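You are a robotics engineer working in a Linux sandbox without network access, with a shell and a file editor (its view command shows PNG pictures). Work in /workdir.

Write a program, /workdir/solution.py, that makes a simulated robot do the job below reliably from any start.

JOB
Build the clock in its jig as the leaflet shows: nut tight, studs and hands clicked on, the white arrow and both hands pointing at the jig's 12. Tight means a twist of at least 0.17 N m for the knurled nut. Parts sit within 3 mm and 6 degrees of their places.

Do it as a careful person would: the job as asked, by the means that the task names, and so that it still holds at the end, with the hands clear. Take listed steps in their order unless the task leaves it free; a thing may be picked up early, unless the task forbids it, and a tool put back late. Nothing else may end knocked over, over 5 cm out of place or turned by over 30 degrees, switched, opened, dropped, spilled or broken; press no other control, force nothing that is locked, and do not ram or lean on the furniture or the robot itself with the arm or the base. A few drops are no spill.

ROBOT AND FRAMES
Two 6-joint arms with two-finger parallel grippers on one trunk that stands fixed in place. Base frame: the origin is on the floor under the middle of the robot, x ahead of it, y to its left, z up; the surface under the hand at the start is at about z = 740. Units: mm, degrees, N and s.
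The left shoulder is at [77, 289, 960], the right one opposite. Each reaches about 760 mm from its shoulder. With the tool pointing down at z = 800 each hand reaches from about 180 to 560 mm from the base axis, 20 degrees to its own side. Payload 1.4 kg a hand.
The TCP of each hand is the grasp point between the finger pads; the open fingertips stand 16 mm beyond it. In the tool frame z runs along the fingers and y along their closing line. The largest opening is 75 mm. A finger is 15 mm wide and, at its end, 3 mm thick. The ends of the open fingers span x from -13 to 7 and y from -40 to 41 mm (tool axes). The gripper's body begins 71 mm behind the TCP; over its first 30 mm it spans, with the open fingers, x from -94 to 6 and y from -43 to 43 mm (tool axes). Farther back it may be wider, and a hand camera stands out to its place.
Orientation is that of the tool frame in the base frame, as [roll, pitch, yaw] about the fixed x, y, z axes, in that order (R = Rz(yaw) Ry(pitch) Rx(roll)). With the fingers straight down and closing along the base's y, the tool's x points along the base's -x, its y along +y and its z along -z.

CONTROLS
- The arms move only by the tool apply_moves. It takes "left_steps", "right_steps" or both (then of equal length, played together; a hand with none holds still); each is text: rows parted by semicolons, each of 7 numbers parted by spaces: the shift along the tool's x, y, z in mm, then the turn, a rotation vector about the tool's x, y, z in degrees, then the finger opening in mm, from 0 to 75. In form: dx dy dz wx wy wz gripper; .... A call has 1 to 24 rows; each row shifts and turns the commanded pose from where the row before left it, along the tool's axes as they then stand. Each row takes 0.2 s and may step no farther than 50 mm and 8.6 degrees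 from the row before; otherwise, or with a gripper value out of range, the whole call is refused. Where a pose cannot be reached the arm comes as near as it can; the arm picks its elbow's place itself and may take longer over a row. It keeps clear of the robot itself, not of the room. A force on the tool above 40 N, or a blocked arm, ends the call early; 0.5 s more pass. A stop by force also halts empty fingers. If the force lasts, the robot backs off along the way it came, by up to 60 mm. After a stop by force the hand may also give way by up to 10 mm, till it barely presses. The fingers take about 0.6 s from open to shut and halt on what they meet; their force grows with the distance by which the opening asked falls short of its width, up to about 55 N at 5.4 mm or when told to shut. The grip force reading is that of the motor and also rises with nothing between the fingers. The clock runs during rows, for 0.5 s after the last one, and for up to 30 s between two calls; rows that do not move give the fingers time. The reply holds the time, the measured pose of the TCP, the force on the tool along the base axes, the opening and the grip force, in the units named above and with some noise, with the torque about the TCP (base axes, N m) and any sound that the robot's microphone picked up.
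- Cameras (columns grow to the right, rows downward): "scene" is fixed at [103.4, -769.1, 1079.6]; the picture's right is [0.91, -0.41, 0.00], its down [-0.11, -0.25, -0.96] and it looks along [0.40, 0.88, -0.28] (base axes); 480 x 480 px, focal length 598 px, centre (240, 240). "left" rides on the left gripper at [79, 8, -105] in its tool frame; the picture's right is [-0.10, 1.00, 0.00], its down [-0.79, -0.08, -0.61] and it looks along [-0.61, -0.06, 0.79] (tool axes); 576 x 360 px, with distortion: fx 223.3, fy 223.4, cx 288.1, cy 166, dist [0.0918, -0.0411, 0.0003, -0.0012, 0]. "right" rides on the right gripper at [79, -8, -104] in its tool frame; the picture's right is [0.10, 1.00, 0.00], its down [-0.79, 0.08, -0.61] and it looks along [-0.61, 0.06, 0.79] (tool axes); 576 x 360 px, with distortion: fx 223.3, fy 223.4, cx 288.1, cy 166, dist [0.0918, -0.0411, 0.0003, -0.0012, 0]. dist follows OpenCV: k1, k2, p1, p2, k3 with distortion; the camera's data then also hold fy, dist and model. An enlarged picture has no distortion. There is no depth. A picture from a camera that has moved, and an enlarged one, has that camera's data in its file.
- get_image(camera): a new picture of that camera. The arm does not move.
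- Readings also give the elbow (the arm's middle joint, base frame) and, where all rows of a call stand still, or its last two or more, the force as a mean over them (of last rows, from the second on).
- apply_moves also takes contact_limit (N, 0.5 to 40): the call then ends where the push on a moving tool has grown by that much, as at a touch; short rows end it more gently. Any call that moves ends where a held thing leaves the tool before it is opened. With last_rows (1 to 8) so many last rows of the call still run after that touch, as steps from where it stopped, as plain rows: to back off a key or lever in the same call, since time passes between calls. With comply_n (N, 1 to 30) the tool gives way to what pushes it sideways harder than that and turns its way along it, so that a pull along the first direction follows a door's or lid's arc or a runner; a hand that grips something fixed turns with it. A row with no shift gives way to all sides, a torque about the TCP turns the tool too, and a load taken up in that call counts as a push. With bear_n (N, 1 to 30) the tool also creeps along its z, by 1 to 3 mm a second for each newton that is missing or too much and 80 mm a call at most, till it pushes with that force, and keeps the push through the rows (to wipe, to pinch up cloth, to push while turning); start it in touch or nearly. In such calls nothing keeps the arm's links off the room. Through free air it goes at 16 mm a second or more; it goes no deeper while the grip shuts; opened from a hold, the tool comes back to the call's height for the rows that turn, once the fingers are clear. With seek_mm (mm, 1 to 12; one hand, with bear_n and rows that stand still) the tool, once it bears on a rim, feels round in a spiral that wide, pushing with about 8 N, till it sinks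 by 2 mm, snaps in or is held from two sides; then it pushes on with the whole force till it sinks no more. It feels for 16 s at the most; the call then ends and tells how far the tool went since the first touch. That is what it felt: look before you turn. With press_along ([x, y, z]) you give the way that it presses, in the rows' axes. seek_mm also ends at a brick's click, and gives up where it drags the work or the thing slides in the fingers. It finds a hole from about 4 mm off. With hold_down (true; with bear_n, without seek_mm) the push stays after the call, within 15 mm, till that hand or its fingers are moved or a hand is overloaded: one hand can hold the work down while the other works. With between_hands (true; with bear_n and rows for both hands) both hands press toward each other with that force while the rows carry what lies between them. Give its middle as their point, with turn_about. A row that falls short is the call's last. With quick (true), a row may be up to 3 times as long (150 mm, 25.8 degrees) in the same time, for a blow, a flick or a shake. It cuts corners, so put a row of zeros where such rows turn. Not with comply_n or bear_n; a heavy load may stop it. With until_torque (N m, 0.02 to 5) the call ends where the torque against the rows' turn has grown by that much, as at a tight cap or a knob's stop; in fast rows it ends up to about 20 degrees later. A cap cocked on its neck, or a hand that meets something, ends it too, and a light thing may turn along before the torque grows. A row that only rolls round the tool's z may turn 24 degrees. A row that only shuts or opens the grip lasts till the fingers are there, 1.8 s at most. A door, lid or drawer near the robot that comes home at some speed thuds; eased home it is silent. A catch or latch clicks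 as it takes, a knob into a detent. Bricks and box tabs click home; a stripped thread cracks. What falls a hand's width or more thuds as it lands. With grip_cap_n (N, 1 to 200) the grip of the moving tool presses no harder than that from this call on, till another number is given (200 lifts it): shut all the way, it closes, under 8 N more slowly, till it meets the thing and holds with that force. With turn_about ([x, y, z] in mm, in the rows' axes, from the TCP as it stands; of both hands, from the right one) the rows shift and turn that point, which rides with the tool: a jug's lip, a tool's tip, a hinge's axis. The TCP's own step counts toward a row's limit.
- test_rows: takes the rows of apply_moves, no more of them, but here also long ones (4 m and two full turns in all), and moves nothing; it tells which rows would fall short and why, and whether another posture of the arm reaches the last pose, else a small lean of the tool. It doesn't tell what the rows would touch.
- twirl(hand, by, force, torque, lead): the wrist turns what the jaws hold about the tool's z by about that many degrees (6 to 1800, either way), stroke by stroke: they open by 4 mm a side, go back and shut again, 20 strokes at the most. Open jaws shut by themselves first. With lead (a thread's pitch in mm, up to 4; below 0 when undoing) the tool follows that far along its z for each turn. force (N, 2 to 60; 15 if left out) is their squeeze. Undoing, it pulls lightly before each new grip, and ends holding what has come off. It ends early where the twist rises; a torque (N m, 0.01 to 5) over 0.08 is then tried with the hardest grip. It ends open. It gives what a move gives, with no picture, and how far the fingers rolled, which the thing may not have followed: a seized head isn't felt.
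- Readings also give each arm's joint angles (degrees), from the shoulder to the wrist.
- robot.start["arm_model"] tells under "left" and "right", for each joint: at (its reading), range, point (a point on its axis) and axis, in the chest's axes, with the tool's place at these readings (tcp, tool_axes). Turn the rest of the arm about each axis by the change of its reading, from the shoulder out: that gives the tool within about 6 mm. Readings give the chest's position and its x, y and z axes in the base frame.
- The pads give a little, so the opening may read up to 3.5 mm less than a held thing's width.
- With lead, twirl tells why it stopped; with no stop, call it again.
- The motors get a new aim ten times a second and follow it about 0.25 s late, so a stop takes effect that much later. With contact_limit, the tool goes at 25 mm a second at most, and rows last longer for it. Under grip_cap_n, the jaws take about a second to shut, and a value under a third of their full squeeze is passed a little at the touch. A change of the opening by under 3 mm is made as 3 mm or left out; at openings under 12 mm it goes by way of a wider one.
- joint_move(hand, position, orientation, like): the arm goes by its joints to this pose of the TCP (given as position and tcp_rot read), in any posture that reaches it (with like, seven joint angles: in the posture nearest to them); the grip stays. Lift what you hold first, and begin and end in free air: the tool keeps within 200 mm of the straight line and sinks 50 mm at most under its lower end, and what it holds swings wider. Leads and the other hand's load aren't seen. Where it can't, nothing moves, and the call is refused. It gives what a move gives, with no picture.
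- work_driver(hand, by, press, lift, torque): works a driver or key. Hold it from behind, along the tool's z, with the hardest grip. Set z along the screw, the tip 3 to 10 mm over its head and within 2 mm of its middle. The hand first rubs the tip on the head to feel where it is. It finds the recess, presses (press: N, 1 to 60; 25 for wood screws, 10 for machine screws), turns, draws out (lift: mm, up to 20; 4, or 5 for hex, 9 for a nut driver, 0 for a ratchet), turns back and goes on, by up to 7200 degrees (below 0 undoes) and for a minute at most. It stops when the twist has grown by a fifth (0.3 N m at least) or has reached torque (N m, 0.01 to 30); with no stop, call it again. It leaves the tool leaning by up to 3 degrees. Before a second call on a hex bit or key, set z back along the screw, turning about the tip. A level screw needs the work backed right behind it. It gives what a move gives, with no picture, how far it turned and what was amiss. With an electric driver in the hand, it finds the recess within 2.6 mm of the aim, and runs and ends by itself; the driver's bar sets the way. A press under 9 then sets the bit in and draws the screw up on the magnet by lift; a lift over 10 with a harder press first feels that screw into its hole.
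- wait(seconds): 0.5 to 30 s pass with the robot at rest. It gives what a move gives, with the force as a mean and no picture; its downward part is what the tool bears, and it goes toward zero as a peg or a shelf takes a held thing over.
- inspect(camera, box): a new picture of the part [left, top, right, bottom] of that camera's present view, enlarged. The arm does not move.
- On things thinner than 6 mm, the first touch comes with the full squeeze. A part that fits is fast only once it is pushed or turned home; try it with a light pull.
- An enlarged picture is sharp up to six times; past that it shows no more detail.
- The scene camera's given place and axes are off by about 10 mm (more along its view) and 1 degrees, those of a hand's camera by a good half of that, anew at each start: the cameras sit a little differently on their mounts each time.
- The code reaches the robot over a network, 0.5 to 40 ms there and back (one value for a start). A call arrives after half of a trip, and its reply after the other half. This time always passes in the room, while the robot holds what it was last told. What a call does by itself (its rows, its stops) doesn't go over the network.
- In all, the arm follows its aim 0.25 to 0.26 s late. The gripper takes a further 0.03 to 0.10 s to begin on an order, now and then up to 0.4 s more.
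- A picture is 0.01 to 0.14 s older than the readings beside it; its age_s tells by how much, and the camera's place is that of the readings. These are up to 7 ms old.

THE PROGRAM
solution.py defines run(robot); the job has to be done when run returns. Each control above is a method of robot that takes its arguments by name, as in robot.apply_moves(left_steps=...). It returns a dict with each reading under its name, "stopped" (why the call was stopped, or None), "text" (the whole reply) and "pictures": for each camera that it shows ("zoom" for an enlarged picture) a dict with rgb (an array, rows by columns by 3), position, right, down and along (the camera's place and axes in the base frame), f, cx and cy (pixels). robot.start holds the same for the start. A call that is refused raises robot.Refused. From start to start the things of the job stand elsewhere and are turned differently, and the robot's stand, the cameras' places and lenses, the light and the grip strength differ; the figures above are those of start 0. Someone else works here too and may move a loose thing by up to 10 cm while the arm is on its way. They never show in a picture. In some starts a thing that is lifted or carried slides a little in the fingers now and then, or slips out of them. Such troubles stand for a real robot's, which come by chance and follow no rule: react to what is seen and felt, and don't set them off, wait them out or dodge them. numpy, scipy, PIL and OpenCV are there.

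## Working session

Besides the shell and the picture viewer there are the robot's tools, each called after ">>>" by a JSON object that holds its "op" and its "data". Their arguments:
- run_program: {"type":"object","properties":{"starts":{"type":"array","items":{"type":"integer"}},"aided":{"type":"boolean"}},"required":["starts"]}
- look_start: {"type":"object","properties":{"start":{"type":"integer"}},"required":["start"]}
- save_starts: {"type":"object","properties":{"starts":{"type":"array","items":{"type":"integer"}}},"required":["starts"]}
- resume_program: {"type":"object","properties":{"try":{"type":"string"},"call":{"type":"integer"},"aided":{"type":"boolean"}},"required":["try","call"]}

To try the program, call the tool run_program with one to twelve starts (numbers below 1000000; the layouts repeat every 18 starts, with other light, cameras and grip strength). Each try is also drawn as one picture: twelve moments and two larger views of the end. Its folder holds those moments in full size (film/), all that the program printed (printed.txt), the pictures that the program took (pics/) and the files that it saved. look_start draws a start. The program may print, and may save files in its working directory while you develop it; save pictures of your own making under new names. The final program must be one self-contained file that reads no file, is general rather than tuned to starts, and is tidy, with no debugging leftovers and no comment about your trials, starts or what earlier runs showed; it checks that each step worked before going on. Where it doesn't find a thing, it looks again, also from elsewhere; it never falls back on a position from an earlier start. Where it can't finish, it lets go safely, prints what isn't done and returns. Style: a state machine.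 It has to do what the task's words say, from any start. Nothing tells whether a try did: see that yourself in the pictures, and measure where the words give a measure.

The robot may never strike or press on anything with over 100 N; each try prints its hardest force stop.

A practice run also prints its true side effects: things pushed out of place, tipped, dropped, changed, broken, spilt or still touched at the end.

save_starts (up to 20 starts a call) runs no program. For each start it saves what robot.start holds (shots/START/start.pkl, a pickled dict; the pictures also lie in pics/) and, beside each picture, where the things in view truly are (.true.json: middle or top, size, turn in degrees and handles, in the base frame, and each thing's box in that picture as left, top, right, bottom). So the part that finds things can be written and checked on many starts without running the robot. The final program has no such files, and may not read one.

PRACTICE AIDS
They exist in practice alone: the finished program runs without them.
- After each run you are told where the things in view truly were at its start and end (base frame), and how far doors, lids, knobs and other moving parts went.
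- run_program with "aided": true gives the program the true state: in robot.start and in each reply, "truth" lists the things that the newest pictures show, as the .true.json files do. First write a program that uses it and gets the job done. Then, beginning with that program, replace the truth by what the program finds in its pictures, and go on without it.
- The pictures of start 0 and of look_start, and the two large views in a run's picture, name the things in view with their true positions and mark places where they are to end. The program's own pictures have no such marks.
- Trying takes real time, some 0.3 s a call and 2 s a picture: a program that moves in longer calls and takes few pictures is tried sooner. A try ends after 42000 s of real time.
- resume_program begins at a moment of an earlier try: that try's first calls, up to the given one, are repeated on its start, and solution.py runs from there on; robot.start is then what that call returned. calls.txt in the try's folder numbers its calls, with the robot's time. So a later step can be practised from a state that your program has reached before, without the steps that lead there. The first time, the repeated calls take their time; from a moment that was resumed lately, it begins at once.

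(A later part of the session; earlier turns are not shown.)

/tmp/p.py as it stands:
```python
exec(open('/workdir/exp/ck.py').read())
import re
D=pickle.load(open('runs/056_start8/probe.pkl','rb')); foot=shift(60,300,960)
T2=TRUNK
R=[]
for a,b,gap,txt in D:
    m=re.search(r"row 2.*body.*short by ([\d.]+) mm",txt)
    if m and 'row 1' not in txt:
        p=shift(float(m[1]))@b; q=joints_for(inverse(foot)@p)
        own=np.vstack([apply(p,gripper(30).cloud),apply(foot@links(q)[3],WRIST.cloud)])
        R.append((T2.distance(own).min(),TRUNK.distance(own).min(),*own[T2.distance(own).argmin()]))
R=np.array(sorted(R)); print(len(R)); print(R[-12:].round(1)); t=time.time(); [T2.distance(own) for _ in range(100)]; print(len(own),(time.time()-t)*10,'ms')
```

>>> {"op": "run_program", "data": {"starts": [78,79,80,81,82,83,84,85,86,87,88,89]}}

```text
start 78: the program ran to its end; ended at 2478 s after 1706 calls; force stops 0; side effects: none; picture: runs/072_start78/film.png
truly, at the start (base frame, mm): clock jig middle [544.0, 144.0, 764.0], turned -92.0 degrees; clock movement middle [594.0, -334.0, 768.0], turned 103.0 degrees; rubber gasket middle [415.0, -212.0, 759.0], turned -89.0 degrees; poured clock face middle [437.0, 550.0, 782.0], turned -55.0 degrees; brass washer middle [350.0, -213.0, 758.0], turned -89.0 degrees; knurled nut middle [515.0, -126.0, 754.0], turned 57.0 degrees; quarter stud middle [294.0, 81.0, 748.0], turned 30.0 degrees; hour stud middle [375.0, -69.0, 759.0], turned -89.0 degrees; hour stud middle [420.0, -112.0, 759.0], turned -89.0 degrees; quarter stud middle [333.0, -157.0, 759.0], turned -89.0 degrees; hour stud middle [468.0, -35.0, 755.0], turned 56.0 degrees; hour stud middle [276.0, -53.0, 746.0], turned 41.0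 degrees; quarter stud middle [376.0, -113.0, 759.0], turned -89.0 degrees; hour stud middle [421.0, -156.0, 759.0], turned -89.0 degrees; hour stud middle [375.0, -25.0, 759.0], turned -89.0 degrees; quarter stud middle [419.0, -68.0, 759.0], turned -89.0 degrees
truly, at the end (base frame, mm): clock jig middle [520.0, 218.0, 764.0], turned -91.0 degrees; clock movement middle [517.0, 219.0, 790.0], turned -91.0 degrees; rubber gasket middle [509.0, 219.0, 780.0], turned -33.0 degrees; poured clock face middle [509.0, 220.0, 785.0], turned -90.0 degrees; brass washer middle [509.0, 219.0, 789.0], turned -6.0 degrees; knurled nut middle [509.0, 219.0, 795.0], turned 64.0 degrees; quarter stud middle [509.0, 136.0, 790.0], turned 31.0 degrees; hour stud middle [437.0, 262.0, 790.0], turned -50.0 degrees; hour stud middle [467.0, 147.0, 790.0], turned -59.0 degrees; quarter stud middle [510.0, 304.0, 790.0], turned -29.0 degrees; hour stud middle [551.0, 147.0, 790.0], turned -121.0 degrees; hour stud middle [582.0, 261.0, 790.0], turned -77.0 degrees; quarter stud middle [425.0, 220.0, 790.0], turned -47.0 degrees; hour stud middle [552.0, 292.0, 790.0], turned -40.0 degrees; hour stud middle [436.0, 178.0, 790.0], turned -60.0 degrees; quarter stud middle [593.0, 219.0, 790.0], turned -51.0 degrees

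start 79: the program ran to its end; ended at 2625 s after 1604 calls; force stops 0; side effects: none; picture: runs/072_start79/film.png
truly, at the start (base frame, mm): clock jig middle [568.0, 190.0, 764.0], turned -90.0 degrees; clock movement middle [621.0, -38.0, 777.0], turned 65.0 degrees; rubber gasket middle [453.0, -210.0, 759.0], turned -90.0 degrees; poured clock face middle [545.0, 525.0, 782.0], turned -59.0 degrees; brass washer middle [388.0, -210.0, 758.0], turned -90.0 degrees; knurled nut middle [603.0, -110.0, 754.0], turned -90.0 degrees; quarter stud middle [350.0, 29.0, 748.0], turned -1.0 degrees; hour stud middle [415.0, -66.0, 759.0], turned -90.0 degrees; hour stud middle [459.0, -110.0, 759.0], turned -90.0 degrees; quarter stud middle [371.0, -154.0, 759.0], turned -90.0 degrees; hour stud middle [482.0, 61.0, 746.0], turned -86.0 degrees; hour stud middle [324.0, -65.0, 746.0], turned -111.0 degrees; quarter stud middle [415.0, -110.0, 759.0], turned -90.0 degrees; hour stud middle [459.0, -154.0, 759.0], turned -90.0 degrees; hour stud middle [365.0, 69.0, 746.0], turned 138.0 degrees; quarter stud middle [459.0, -66.0, 759.0], turned -90.0 degrees
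truly, at the end (base frame, mm): clock jig middle [568.0, 190.0, 764.0], turned -90.0 degrees; clock movement middle [566.0, 191.0, 790.0], turned -90.0 degrees; rubber gasket middle [558.0, 191.0, 780.0], turned 5.0 degrees; poured clock face middle [558.0, 191.0, 785.0], turned -91.0 degrees; brass washer middle [557.0, 191.0, 789.0], turned -42.0 degrees; knurled nut middle [558.0, 191.0, 795.0], turned -65.0 degrees; quarter stud middle [642.0, 188.0, 790.0], turned -54.0 degrees; hour stud middle [518.0, 264.0, 790.0], turned -50.0 degrees; hour stud middle [602.0, 262.0, 790.0], turned -47.0 degrees; quarter stud middle [474.0, 193.0, 790.0], turned -52.0 degrees; hour stud middle [598.0, 117.0, 790.0], turned 159.0 degrees; hour stud middle [514.0, 119.0, 790.0], turned 124.0 degrees; quarter stud middle [560.0, 275.0, 790.0], turned -41.0 degrees; hour stud middle [630.0, 147.0, 790.0], turned -61.0 degrees; hour stud middle [484.0, 150.0, 790.0], turned -101.0 degrees; quarter stud middle [556.0, 107.0, 790.0], turned -67.0 degrees

start 80: the program ran to its end; ended at 2191 s after 1412 calls; force stops 0; side effects: none; picture: runs/072_start80/film.png
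truly, at the start (base frame, mm): clock jig middle [432.0, 262.0, 764.0], turned -8.0 degrees; clock movement middle [488.0, 43.0, 777.0], turned -161.0 degrees; rubber gasket middle [360.0, -147.0, 759.0], turned -91.0 degrees; poured clock face middle [429.0, 561.0, 782.0], turned -71.0 degrees; brass washer middle [295.0, -145.0, 758.0], turned -91.0 degrees; knurled nut middle [512.0, -50.0, 754.0], turned -91.0 degrees; quarter stud middle [255.0, 89.0, 748.0], turned -144.0 degrees; hour stud middle [325.0, -2.0, 759.0], turned -91.0 degrees; hour stud middle [368.0, -47.0, 759.0], turned -91.0 degrees; quarter stud middle [222.0, -91.0, 748.0], turned 146.0 degrees; hour stud middle [429.0, 94.0, 748.0], turned 95.0 degrees; hour stud middle [209.0, 41.0, 746.0], turned 78.0 degrees; quarter stud middle [324.0, -46.0, 759.0], turned -91.0 degrees; hour stud middle [383.0, -119.0, 755.0], turned -178.0 degrees; hour stud middle [325.0, 42.0, 759.0], turned -91.0 degrees; quarter stud middle [412.0, -31.0, 757.0], turned -42.0 degrees
truly, at the end (base frame, mm): clock jig middle [432.0, 262.0, 764.0], turned -8.0 degrees; clock movement middle [431.0, 260.0, 790.0], turned -8.0 degrees; rubber gasket middle [430.0, 252.0, 780.0], turned -60.0 degrees; poured clock face middle [431.0, 252.0, 785.0], turned -8.0 degrees; brass washer middle [431.0, 252.0, 789.0], turned 63.0 degrees; knurled nut middle [430.0, 252.0, 795.0], turned -69.0 degrees; quarter stud middle [419.0, 169.0, 790.0], turned -92.0 degrees; hour stud middle [463.0, 174.0, 790.0], turned -59.0 degrees; hour stud middle [364.0, 303.0, 790.0], turned -44.0 degrees; quarter stud middle [514.0, 240.0, 790.0], turned -142.0 degrees; hour stud middle [509.0, 284.0, 790.0], turned 125.0 degrees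; hour stud middle [353.0, 220.0, 790.0], turned -64.0 degrees; quarter stud middle [348.0, 263.0, 790.0], turned -51.0 degrees; hour stud middle [497.0, 200.0, 790.0], turned -109.0 degrees; hour stud middle [482.0, 318.0, 790.0], turned -51.0 degrees; quarter stud middle [442.0, 335.0, 790.0], turned -1.0 degrees

start 81: the program ran to its end; ended at 2450 s after 1489 calls; force stops 0; side effects: none; picture: runs/072_start81/film.png
truly, at the start (base frame, mm): clock jig middle [525.0, 245.0, 764.0], turned -54.0 degrees; clock movement middle [662.0, -6.0, 774.0], turned 99.0 degrees; rubber gasket middle [453.0, -160.0, 759.0], turned -90.0 degrees; poured clock face middle [514.0, 573.0, 782.0], turned -66.0 degrees; brass washer middle [388.0, -160.0, 758.0], turned -90.0 degrees; knurled nut middle [573.0, -56.0, 754.0], turned -42.0 degrees; quarter stud middle [322.0, 50.0, 748.0], turned 104.0 degrees; hour stud middle [415.0, -16.0, 759.0], turned -90.0 degrees; hour stud middle [504.0, -66.0, 755.0], turned 178.0 degrees; quarter stud middle [311.0, -87.0, 748.0], turned -147.0 degrees; hour stud middle [509.0, 76.0, 746.0], turned -61.0 degrees; hour stud middle [334.0, -1.0, 746.0], turned -148.0 degrees; quarter stud middle [415.0, -60.0, 759.0], turned -90.0 degrees; hour stud middle [459.0, -104.0, 759.0], turned -90.0 degrees; hour stud middle [430.0, 73.0, 746.0], turned -58.0 degrees; quarter stud middle [508.0, -24.0, 757.0], turned -134.0 degrees
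truly, at the end (base frame, mm): clock jig middle [525.0, 245.0, 764.0], turned -54.0 degrees; clock movement middle [523.0, 244.0, 790.0], turned -54.0 degrees; rubber gasket middle [516.0, 239.0, 780.0], turned -26.0 degrees; poured clock face middle [516.0, 240.0, 785.0], turned -50.0 degrees; brass washer middle [516.0, 240.0, 789.0], turned -38.0 degrees; knurled nut middle [516.0, 239.0, 795.0], turned -20.0 degrees; quarter stud middle [463.0, 305.0, 790.0], turned 152.0 degrees; hour stud middle [438.0, 270.0, 790.0], turned -51.0 degrees; hour stud middle [487.0, 161.0, 790.0], turned 121.0 degrees; quarter stud middle [581.0, 294.0, 790.0], turned 27.0 degrees; hour stud middle [595.0, 211.0, 790.0], turned 35.0 degrees; hour stud middle [503.0, 323.0, 790.0], turned 79.0 degrees; quarter stud middle [452.0, 187.0, 790.0], turned -111.0 degrees; hour stud middle [434.0, 226.0, 790.0], turned -60.0 degrees; hour stud middle [546.0, 319.0, 790.0], turned 161.0 degrees; quarter stud middle [570.0, 175.0, 790.0], turned -113.0 degrees

start 82: the program ran to its end; ended at 2921 s after 1746 calls; force stops 0; side effects: none; picture: runs/072_start82/film.png
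truly, at the start (base frame, mm): clock jig middle [573.0, 199.0, 764.0], turned 8.0 degrees; clock movement middle [656.0, -8.0, 775.0], turned 23.0 degrees; rubber gasket middle [453.0, -210.0, 759.0], turned -90.0 degrees; poured clock face middle [515.0, 531.0, 782.0], turned -61.0 degrees; brass washer middle [388.0, -210.0, 758.0], turned -90.0 degrees; knurled nut middle [603.0, -110.0, 754.0], turned -90.0 degrees; quarter stud middle [355.0, 72.0, 748.0], turned 134.0 degrees; hour stud middle [415.0, -66.0, 759.0], turned -90.0 degrees; hour stud middle [495.0, -121.0, 755.0], turned -103.0 degrees; quarter stud middle [371.0, -154.0, 759.0], turned -90.0 degrees; hour stud middle [412.0, 67.0, 746.0], turned -7.0 degrees; hour stud middle [318.0, -64.0, 746.0], turned -126.0 degrees; quarter stud middle [415.0, -110.0, 759.0], turned -90.0 degrees; hour stud middle [459.0, -154.0, 759.0], turned -90.0 degrees; hour stud middle [419.0, 7.0, 755.0], turned 90.0 degrees; quarter stud middle [486.0, -78.0, 757.0], turned -110.0 degrees
truly, at the end (base frame, mm): clock jig middle [572.0, 199.0, 764.0], turned 8.0 degrees; clock movement middle [572.0, 198.0, 790.0], turned 8.0 degrees; rubber gasket middle [573.0, 189.0, 780.0], turned -42.0 degrees; poured clock face middle [573.0, 189.0, 785.0], turned 8.0 degrees; brass washer middle [573.0, 189.0, 789.0], turned 102.0 degrees; knurled nut middle [573.0, 190.0, 795.0], turned -58.0 degrees; quarter stud middle [561.0, 273.0, 790.0], turned 172.0 degrees; hour stud middle [521.0, 255.0, 790.0], turned -51.0 degrees; hour stud middle [651.0, 159.0, 790.0], turned -50.0 degrees; quarter stud middle [585.0, 106.0, 790.0], turned -61.0 degrees; hour stud middle [542.0, 111.0, 790.0], turned -151.0 degrees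; hour stud middle [495.0, 220.0, 790.0], turned 141.0 degrees; quarter stud middle [656.0, 202.0, 790.0], turned -50.0 degrees; hour stud middle [639.0, 242.0, 790.0], turned -34.0 degrees; hour stud middle [507.0, 137.0, 790.0], turned -81.0 degrees; quarter stud middle [490.0, 177.0, 790.0], turned -79.0 degrees

start 83: the program ran to its end; ended at 1863 s after 1391 calls; force stops 0; side effects: none; picture: runs/072_start83/film.png
truly, at the start (base frame, mm): clock jig middle [418.0, 140.0, 764.0], turned -90.0 degrees; clock movement middle [440.0, -55.0, 777.0], turned -9.0 degrees; rubber gasket middle [313.0, -276.0, 759.0], turned -89.0 degrees; poured clock face middle [369.0, 503.0, 782.0], turned -93.0 degrees; brass washer middle [248.0, -278.0, 758.0], turned -89.0 degrees; knurled nut middle [415.0, -147.0, 754.0], turned -13.0 degrees; quarter stud middle [200.0, -62.0, 757.0], turned -65.0 degrees; hour stud middle [272.0, -133.0, 759.0], turned -89.0 degrees; hour stud middle [317.0, -176.0, 759.0], turned -89.0 degrees; quarter stud middle [193.0, -254.0, 748.0], turned 29.0 degrees; hour stud middle [290.0, -27.0, 746.0], turned 146.0 degrees; hour stud middle [192.0, 46.0, 746.0], turned 169.0 degrees; quarter stud middle [273.0, -177.0, 759.0], turned -89.0 degrees; hour stud middle [318.0, -220.0, 759.0], turned -89.0 degrees; hour stud middle [274.0, 19.0, 746.0], turned -139.0 degrees; quarter stud middle [316.0, -132.0, 759.0], turned -89.0 degrees
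truly, at the end (base frame, mm): clock jig middle [418.0, 140.0, 764.0], turned -90.0 degrees; clock movement middle [415.0, 158.0, 799.0], turned -70.0 degrees; rubber gasket middle [407.0, 155.0, 789.0], turned -3.0 degrees; poured clock face middle [408.0, 155.0, 794.0], turned -70.0 degrees; brass washer middle [407.0, 155.0, 798.0], turned -38.0 degrees; knurled nut middle [407.0, 155.0, 804.0], turned 26.0 degrees; quarter stud middle [380.0, 248.0, 748.0], turned -6.0 degrees; hour stud middle [272.0, -133.0, 759.0], turned -89.0 degrees; hour stud middle [317.0, -176.0, 759.0], turned -89.0 degrees; quarter stud middle [271.0, -87.0, 763.0], turned 51.0 degrees; hour stud middle [290.0, -27.0, 746.0], turned 146.0 degrees; hour stud middle [192.0, 46.0, 746.0], turned 169.0 degrees; quarter stud middle [273.0, -177.0, 759.0], turned -89.0 degrees; hour stud middle [318.0, -220.0, 759.0], turned -89.0 degrees; hour stud middle [274.0, 19.0, 746.0], turned -139.0 degrees; quarter stud middle [316.0, -132.0, 759.0], turned -89.0 degrees

start 84: the program ran to its end; ended at 2789 s after 1644 calls; force stops 0; side effects: none; picture: runs/072_start84/film.png
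truly, at the start (base frame, mm): clock jig middle [522.0, 188.0, 764.0], turned -19.0 degrees; clock movement middle [623.0, -180.0, 772.0], turned 102.0 degrees; rubber gasket middle [403.0, -210.0, 759.0], turned -90.0 degrees; poured clock face middle [426.0, 534.0, 782.0], turned -63.0 degrees; brass washer middle [338.0, -210.0, 758.0], turned -90.0 degrees; knurled nut middle [504.0, -86.0, 754.0], turned 149.0 degrees; quarter stud middle [281.0, -12.0, 748.0], turned -104.0 degrees; hour stud middle [365.0, -66.0, 759.0], turned -90.0 degrees; hour stud middle [438.0, -116.0, 755.0], turned -65.0 degrees; quarter stud middle [262.0, -188.0, 748.0], turned -66.0 degrees; hour stud middle [407.0, 30.0, 746.0], turned 129.0 degrees; hour stud middle [321.0, -66.0, 759.0], turned -90.0 degrees; quarter stud middle [365.0, -110.0, 759.0], turned -90.0 degrees; hour stud middle [409.0, -154.0, 759.0], turned -90.0 degrees; hour stud middle [379.0, 8.0, 755.0], turned 14.0 degrees; quarter stud middle [409.0, -66.0, 759.0], turned -90.0 degrees
truly, at the end (base frame, mm): clock jig middle [522.0, 189.0, 764.0], turned -19.0 degrees; clock movement middle [521.0, 187.0, 790.0], turned -19.0 degrees; rubber gasket middle [519.0, 180.0, 780.0], turned -32.0 degrees; poured clock face middle [519.0, 180.0, 785.0], turned -17.0 degrees; brass washer middle [518.0, 180.0, 789.0], turned -164.0 degrees; knurled nut middle [518.0, 180.0, 795.0], turned 159.0 degrees; quarter stud middle [494.0, 100.0, 790.0], turned -83.0 degrees; hour stud middle [461.0, 241.0, 790.0], turned -47.0 degrees; hour stud middle [538.0, 98.0, 790.0], turned -141.0 degrees; quarter stud middle [599.0, 156.0, 790.0], turned -122.0 degrees; hour stud middle [600.0, 199.0, 790.0], turned -53.0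 degrees; hour stud middle [437.0, 161.0, 790.0], turned -53.0 degrees; quarter stud middle [543.0, 260.0, 790.0], turned -50.0 degrees; hour stud middle [580.0, 238.0, 790.0], turned -49.0 degrees; hour stud middle [500.0, 262.0, 790.0], turned 126.0 degrees; quarter stud middle [438.0, 205.0, 790.0], turned -100.0 degrees

start 85: the program ran to its end; ended at 2628 s after 1661 calls; force stops 0; side effects: none; picture: runs/072_start85/film.png
truly, at the start (base frame, mm): clock jig middle [419.0, 174.0, 764.0], turned 176.0 degrees; clock movement middle [411.0, -9.0, 773.0], turned -158.0 degrees; rubber gasket middle [303.0, -260.0, 759.0], turned -90.0 degrees; poured clock face middle [359.0, 504.0, 782.0], turned -75.0 degrees; brass washer middle [238.0, -260.0, 758.0], turned -90.0 degrees; knurled nut middle [426.0, -143.0, 754.0], turned 20.0 degrees; quarter stud middle [173.0, -74.0, 748.0], turned 154.0 degrees; hour stud middle [265.0, -116.0, 759.0], turned -90.0 degrees; hour stud middle [360.0, -162.0, 755.0], turned -13.0 degrees; quarter stud middle [167.0, -232.0, 748.0], turned 111.0 degrees; hour stud middle [315.0, -2.0, 746.0], turned -114.0 degrees; hour stud middle [221.0, -116.0, 759.0], turned -90.0 degrees; quarter stud middle [265.0, -160.0, 759.0], turned -90.0 degrees; hour stud middle [309.0, -204.0, 759.0], turned -90.0 degrees; hour stud middle [235.0, 65.0, 746.0], turned 4.0 degrees; quarter stud middle [333.0, -112.0, 757.0], turned 80.0 degrees
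truly, at the end (base frame, mm): clock jig middle [419.0, 174.0, 764.0], turned 176.0 degrees; clock movement middle [419.0, 177.0, 790.0], turned 176.0 degrees; rubber gasket middle [420.0, 184.0, 780.0], turned -33.0 degrees; poured clock face middle [420.0, 185.0, 785.0], turned 175.0 degrees; brass washer middle [420.0, 185.0, 789.0], turned -64.0 degrees; knurled nut middle [419.0, 185.0, 795.0], turned 50.0 degrees; quarter stud middle [336.0, 192.0, 790.0], turned 138.0 degrees; hour stud middle [456.0, 109.0, 790.0], turned -51.0 degrees; hour stud middle [384.0, 261.0, 790.0], turned 36.0 degrees; quarter stud middle [413.0, 101.0, 790.0], turned -103.0 degrees; hour stud middle [489.0, 137.0, 790.0], turned 119.0 degrees; hour stud middle [344.0, 149.0, 790.0], turned -35.0 degrees; quarter stud middle [504.0, 178.0, 790.0], turned -76.0 degrees; hour stud middle [372.0, 116.0, 790.0], turned -56.0 degrees; hour stud middle [468.0, 254.0, 790.0], turned 102.0 degrees; quarter stud middle [427.0, 268.0, 790.0], turned 134.0 degrees

start 86: the program ran to its end; ended at 2728 s after 1669 calls; force stops 0; side effects: none; picture: runs/072_start86/film.png
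truly, at the start (base frame, mm): clock jig middle [517.0, 330.0, 764.0], turned 179.0 degrees; clock movement middle [645.0, 42.0, 777.0], turned -175.0 degrees; rubber gasket middle [450.0, -117.0, 759.0], turned -92.0 degrees; poured clock face middle [507.0, 616.0, 782.0], turned -70.0 degrees; brass washer middle [385.0, -114.0, 758.0], turned -92.0 degrees; knurled nut middle [582.0, -7.0, 754.0], turned -107.0 degrees; quarter stud middle [356.0, 127.0, 748.0], turned 5.0 degrees; hour stud middle [418.0, 29.0, 759.0], turned -92.0 degrees; hour stud middle [490.0, -34.0, 755.0], turned -39.0 degrees; quarter stud middle [311.0, -65.0, 748.0], turned 23.0 degrees; hour stud middle [486.0, 143.0, 746.0], turned -137.0 degrees; hour stud middle [313.0, 166.0, 746.0], turned -155.0 degrees; quarter stud middle [416.0, -15.0, 759.0], turned -92.0 degrees; hour stud middle [458.0, -61.0, 759.0], turned -92.0 degrees; hour stud middle [378.0, 221.0, 746.0], turned 72.0 degrees; quarter stud middle [492.0, 21.0, 757.0], turned 53.0 degrees
truly, at the end (base frame, mm): clock jig middle [517.0, 330.0, 764.0], turned 179.0 degrees; clock movement middle [516.0, 333.0, 790.0], turned 179.0 degrees; rubber gasket middle [516.0, 340.0, 780.0], turned -66.0 degrees; poured clock face middle [516.0, 341.0, 785.0], turned 180.0 degrees; brass washer middle [516.0, 341.0, 789.0], turned -71.0 degrees; knurled nut middle [516.0, 341.0, 795.0], turned -87.0 degrees; quarter stud middle [600.0, 341.0, 790.0], turned 35.0 degrees; hour stud middle [559.0, 414.0, 790.0], turned -44.0 degrees; hour stud middle [557.0, 268.0, 790.0], turned -139.0 degrees; quarter stud middle [432.0, 342.0, 790.0], turned 126.0 degrees; hour stud middle [589.0, 383.0, 790.0], turned 163.0 degrees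; hour stud middle [588.0, 299.0, 790.0], turned -41.0 degrees; quarter stud middle [515.0, 257.0, 790.0], turned -55.0 degrees; hour stud middle [473.0, 269.0, 790.0], turned -53.0 degrees; hour stud middle [443.0, 300.0, 790.0], turned -91.0 degrees; quarter stud middle [517.0, 425.0, 790.0], turned 103.0 degrees

start 87: the program ran to its end; ended at 2348 s after 1447 calls; force stops 0; side effects: none; picture: runs/072_start87/film.png
truly, at the start (base frame, mm): clock jig middle [468.0, 290.0, 764.0], turned -90.0 degrees; clock movement middle [283.0, 325.0, 768.0], turned -142.0 degrees; rubber gasket middle [359.0, -106.0, 759.0], turned -92.0 degrees; poured clock face middle [441.0, 564.0, 782.0], turned -72.0 degrees; brass washer middle [294.0, -104.0, 758.0], turned -92.0 degrees; knurled nut middle [477.0, -19.0, 754.0], turned 39.0 degrees; quarter stud middle [259.0, 145.0, 748.0], turned -82.0 degrees; hour stud middle [326.0, 39.0, 759.0], turned -92.0 degrees; hour stud middle [422.0, -12.0, 755.0], turned 71.0 degrees; quarter stud middle [279.0, -47.0, 759.0], turned -92.0 degrees; hour stud middle [366.0, 122.0, 746.0], turned 9.0 degrees; hour stud middle [244.0, 26.0, 746.0], turned -171.0 degrees; quarter stud middle [324.0, -5.0, 759.0], turned -92.0 degrees; hour stud middle [392.0, -46.0, 755.0], turned 110.0 degrees; hour stud middle [287.0, 216.0, 746.0], turned 29.0 degrees; quarter stud middle [370.0, 37.0, 759.0], turned -92.0 degrees
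truly, at the end (base frame, mm): clock jig middle [468.0, 290.0, 764.0], turned -90.0 degrees; clock movement middle [465.0, 291.0, 790.0], turned -90.0 degrees; rubber gasket middle [457.0, 290.0, 780.0], turned -53.0 degrees; poured clock face middle [457.0, 291.0, 785.0], turned -90.0 degrees; brass washer middle [458.0, 291.0, 789.0], turned 61.0 degrees; knurled nut middle [457.0, 291.0, 795.0], turned 58.0 degrees; quarter stud middle [457.0, 207.0, 790.0], turned -21.0 degrees; hour stud middle [416.0, 364.0, 790.0], turned -31.0 degrees; hour stud middle [499.0, 218.0, 790.0], turned -117.0 degrees; quarter stud middle [373.0, 292.0, 790.0], turned -19.0 degrees; hour stud middle [385.0, 334.0, 790.0], turned -116.0 degrees; hour stud middle [530.0, 249.0, 790.0], turned 75.0 degrees; quarter stud middle [541.0, 291.0, 790.0], turned -39.0 degrees; hour stud middle [500.0, 364.0, 790.0], turned 73.0 degrees; hour stud middle [415.0, 219.0, 790.0], turned -58.0 degrees; quarter stud middle [458.0, 375.0, 790.0], turned -44.0 degrees

start 88: the program ran to its end; ended at 2227 s after 1392 calls; force stops 0; side effects: none; picture: runs/072_start88/film.png
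truly, at the start (base frame, mm): clock jig middle [471.0, 57.0, 764.0], turned 180.0 degrees; clock movement middle [358.0, -423.0, 768.0], turned -74.0 degrees; rubber gasket middle [403.0, -310.0, 759.0], turned -90.0 degrees; poured clock face middle [456.0, 415.0, 782.0], turned -55.0 degrees; brass washer middle [338.0, -310.0, 758.0], turned -90.0 degrees; knurled nut middle [573.0, -209.0, 754.0], turned 103.0 degrees; quarter stud middle [306.0, -41.0, 748.0], turned -27.0 degrees; hour stud middle [365.0, -166.0, 759.0], turned -90.0 degrees; hour stud middle [409.0, -210.0, 759.0], turned -90.0 degrees; quarter stud middle [264.0, -233.0, 748.0], turned -67.0 degrees; hour stud middle [434.0, -91.0, 755.0], turned 141.0 degrees; hour stud middle [278.0, -122.0, 746.0], turned 166.0 degrees; quarter stud middle [365.0, -210.0, 759.0], turned -90.0 degrees; hour stud middle [409.0, -254.0, 759.0], turned -90.0 degrees; hour stud middle [316.0, 116.0, 746.0], turned -145.0 degrees; quarter stud middle [409.0, -166.0, 759.0], turned -90.0 degrees
truly, at the end (base frame, mm): clock jig middle [471.0, 57.0, 764.0], turned 180.0 degrees; clock movement middle [471.0, 58.0, 790.0], turned 180.0 degrees; rubber gasket middle [471.0, 66.0, 780.0], turned -45.0 degrees; poured clock face middle [471.0, 67.0, 785.0], turned 179.0 degrees; brass washer middle [470.0, 67.0, 789.0], turned -80.0 degrees; knurled nut middle [471.0, 66.0, 795.0], turned 109.0 degrees; quarter stud middle [387.0, 68.0, 790.0], turned -6.0 degrees; hour stud middle [398.0, 26.0, 790.0], turned -69.0 degrees; hour stud middle [399.0, 110.0, 790.0], turned -51.0 degrees; quarter stud middle [555.0, 66.0, 790.0], turned -17.0 degrees; hour stud middle [543.0, 24.0, 790.0], turned 105.0 degrees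; hour stud middle [514.0, 139.0, 790.0], turned -24.0 degrees; quarter stud middle [472.0, 151.0, 790.0], turned -53.0 degrees; hour stud middle [428.0, -5.0, 790.0], turned -60.0 degrees; hour stud middle [545.0, 108.0, 790.0], turned -115.0 degrees; quarter stud middle [470.0, -17.0, 790.0], turned -75.0 degrees

start 89: the program ran to its end; ended at 2952 s after 1820 calls; force stops 0; side effects: none; picture: runs/072_start89/film.png
truly, at the start (base frame, mm): clock jig middle [568.0, 190.0, 764.0], turned -90.0 degrees; clock movement middle [378.0, 159.0, 768.0], turned 141.0 degrees; rubber gasket middle [453.0, -210.0, 759.0], turned -90.0 degrees; poured clock face middle [524.0, 526.0, 782.0], turned -44.0 degrees; brass washer middle [388.0, -210.0, 758.0], turned -90.0 degrees; knurled nut middle [633.0, -100.0, 754.0], turned 20.0 degrees; quarter stud middle [310.0, -45.0, 748.0], turned 167.0 degrees; hour stud middle [415.0, -66.0, 759.0], turned -90.0 degrees; hour stud middle [459.0, -110.0, 759.0], turned -90.0 degrees; quarter stud middle [330.0, -159.0, 748.0], turned 97.0 degrees; hour stud middle [480.0, 50.0, 746.0], turned -120.0 degrees; hour stud middle [371.0, -66.0, 759.0], turned -90.0 degrees; quarter stud middle [415.0, -110.0, 759.0], turned -90.0 degrees; hour stud middle [485.0, -155.0, 757.0], turned -90.0 degrees; hour stud middle [436.0, 51.0, 746.0], turned 96.0 degrees; quarter stud middle [495.0, -70.0, 757.0], turned 4.0 degrees
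truly, at the end (base frame, mm): clock jig middle [568.0, 190.0, 764.0], turned -90.0 degrees; clock movement middle [565.0, 191.0, 790.0], turned -90.0 degrees; rubber gasket middle [558.0, 191.0, 780.0], turned -24.0 degrees; poured clock face middle [558.0, 191.0, 785.0], turned -92.0 degrees; brass washer middle [557.0, 191.0, 789.0], turned 119.0 degrees; knurled nut middle [557.0, 191.0, 795.0], turned 50.0 degrees; quarter stud middle [555.0, 107.0, 790.0], turned -155.0 degrees; hour stud middle [484.0, 152.0, 790.0], turned -6.0 degrees; hour stud middle [632.0, 230.0, 790.0], turned -49.0 degrees; quarter stud middle [642.0, 188.0, 790.0], turned 81.0 degrees; hour stud middle [597.0, 117.0, 790.0], turned 165.0 degrees; hour stud middle [487.0, 236.0, 790.0], turned -54.0 degrees; quarter stud middle [561.0, 275.0, 790.0], turned -50.0 degrees; hour stud middle [629.0, 146.0, 790.0], turned 5.0 degrees; hour stud middle [519.0, 265.0, 790.0], turned -29.0 degrees; quarter stud middle [474.0, 194.0, 790.0], turned 32.0 degrees
```

```bash
cd /workdir; grep -E "PRINT|Traceback" runs/072_start*/log.txt | sed 's/runs.072_start//; s/.log.txt//' | cut -c1-170
```

```text
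78: 338   314 PRINT Trying again: the jig is not where it was.
78: 344   327 PRINT MOVEMENT: the jig is not where it was.
78:1706  2478 PRINT The clock is built.
79:1604  2625 PRINT The clock is built.
80:1412  2191 PRINT The clock is built.
81: 447   622 PRINT Trying again: the nut has moved.
81:1489  2450 PRINT The clock is built.
82: 361   383 PRINT Trying again: the gasket has moved.
82:1318  2219 PRINT Trying again: the hour stud has moved.
82:1500  2527 PRINT Trying again: the fingers missed the hour stud.
82:1746  2921 PRINT The clock is built.
83: 804  1245 PRINT Trying again: the face is not where it was.
83: 804  1245 PRINT QUARTER_STUDS: the face is not where it was.
83: 972  1389 PRINT Trying again: the right arm was stopped: stopped in row 2 (right hand): the held thing left the tool; the commanded pose is now the measured one.
83:1096  1604 PRINT Trying again: the face is not where it was.
83:1102  1617 PRINT QUARTER_STUDS: the face is not where it was.
83:1376  1836 PRINT Trying again: the face is not where it was.
83:1383  1852 PRINT QUARTER_STUDS: the face is not where it was.
83:1391  1863 PRINT Not done: not all quarter studs are clicked on; not all hour studs are clicked on; the hour hand is not clicked on; the minute hand is not clicked on;
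84:1268  2156 PRINT Trying again: the hour stud has moved.
84:1282  2189 PRINT Trying again: the hour stud has moved.
84:1644  2789 PRINT The clock is built.
85:1368  2131 PRINT Trying again: the fingers missed the hour stud.
85:1504  2406 PRINT Trying again: the right arm was stopped: stopped in row 19 (right hand): the held thing left the tool; the commanded pose is now the measured one.
85:1661  2628 PRINT The clock is built.
86: 691  1071 PRINT Trying again: the quarter stud has moved.
86:1172  1887 PRINT Trying again: the hour stud does not find its place on the face.
86:1246  2021 PRINT Trying again: the hour stud does not find its place on the face.
86:1669  2728 PRINT The clock is built.
87: 294   257 PRINT Trying again: the movement has moved.
87:1317  2186 PRINT Trying again: the fingers missed the hour hand.
87:1369  2275 PRINT Trying again: the fingers missed the minute hand.
87:1447  2348 PRINT The clock is built.
88:1392  2227 PRINT The clock is built.
89:1223  1898 PRINT Trying again: the left arm was stopped: stopped in row 6 (left hand): the held thing left the tool; the commanded pose is now the measured one.
89:1820  2952 PRINT The clock is built.
```

```bash
cd /workdir && ls && ls runs | tail -15 && wc -l src/* && cat build.sh
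```

```text
__pycache__
build.sh
exp
last.sh
lg.sh
mont.py
old
pics
runs
shots
sm.sh
solution.py
src
start0
view
070_start76
070_start77
071_start74
072_start78
072_start79
072_start80
072_start81
072_start82
072_start83
072_start84
072_start85
072_start86
072_start87
072_start88
072_start89
     1 src/ORDER
   295 src/arm.py
    51 src/calib.py
   241 src/cell.py
    74 src/dev.py
   258 src/face.py
   122 src/geo.py
   381 src/grip.py
   192 src/job.py
    54 src/kin.py
   108 src/models.py
   212 src/parts.py
   158 src/plan.py
    96 src/solid.py
   230 src/vision.py
  2473 total
#!/bin/bash
# build.sh final | build.sh exp/file.py [checkpoint]
cd /workdir
for p in $(cat src/ORDER); do cat src/$p.py; done > solution.py
if [ "$1" != final ]; then cat src/dev.py >> solution.py; echo "RESUME='${2:+/workdir/$2}'" >> solution.py; cat exp/h.py $1 >> solution.py; fi
python3 -m py_compile solution.py && (python3 -m pyflakes solution.py 2>/dev/null; wc -l solution.py)
```

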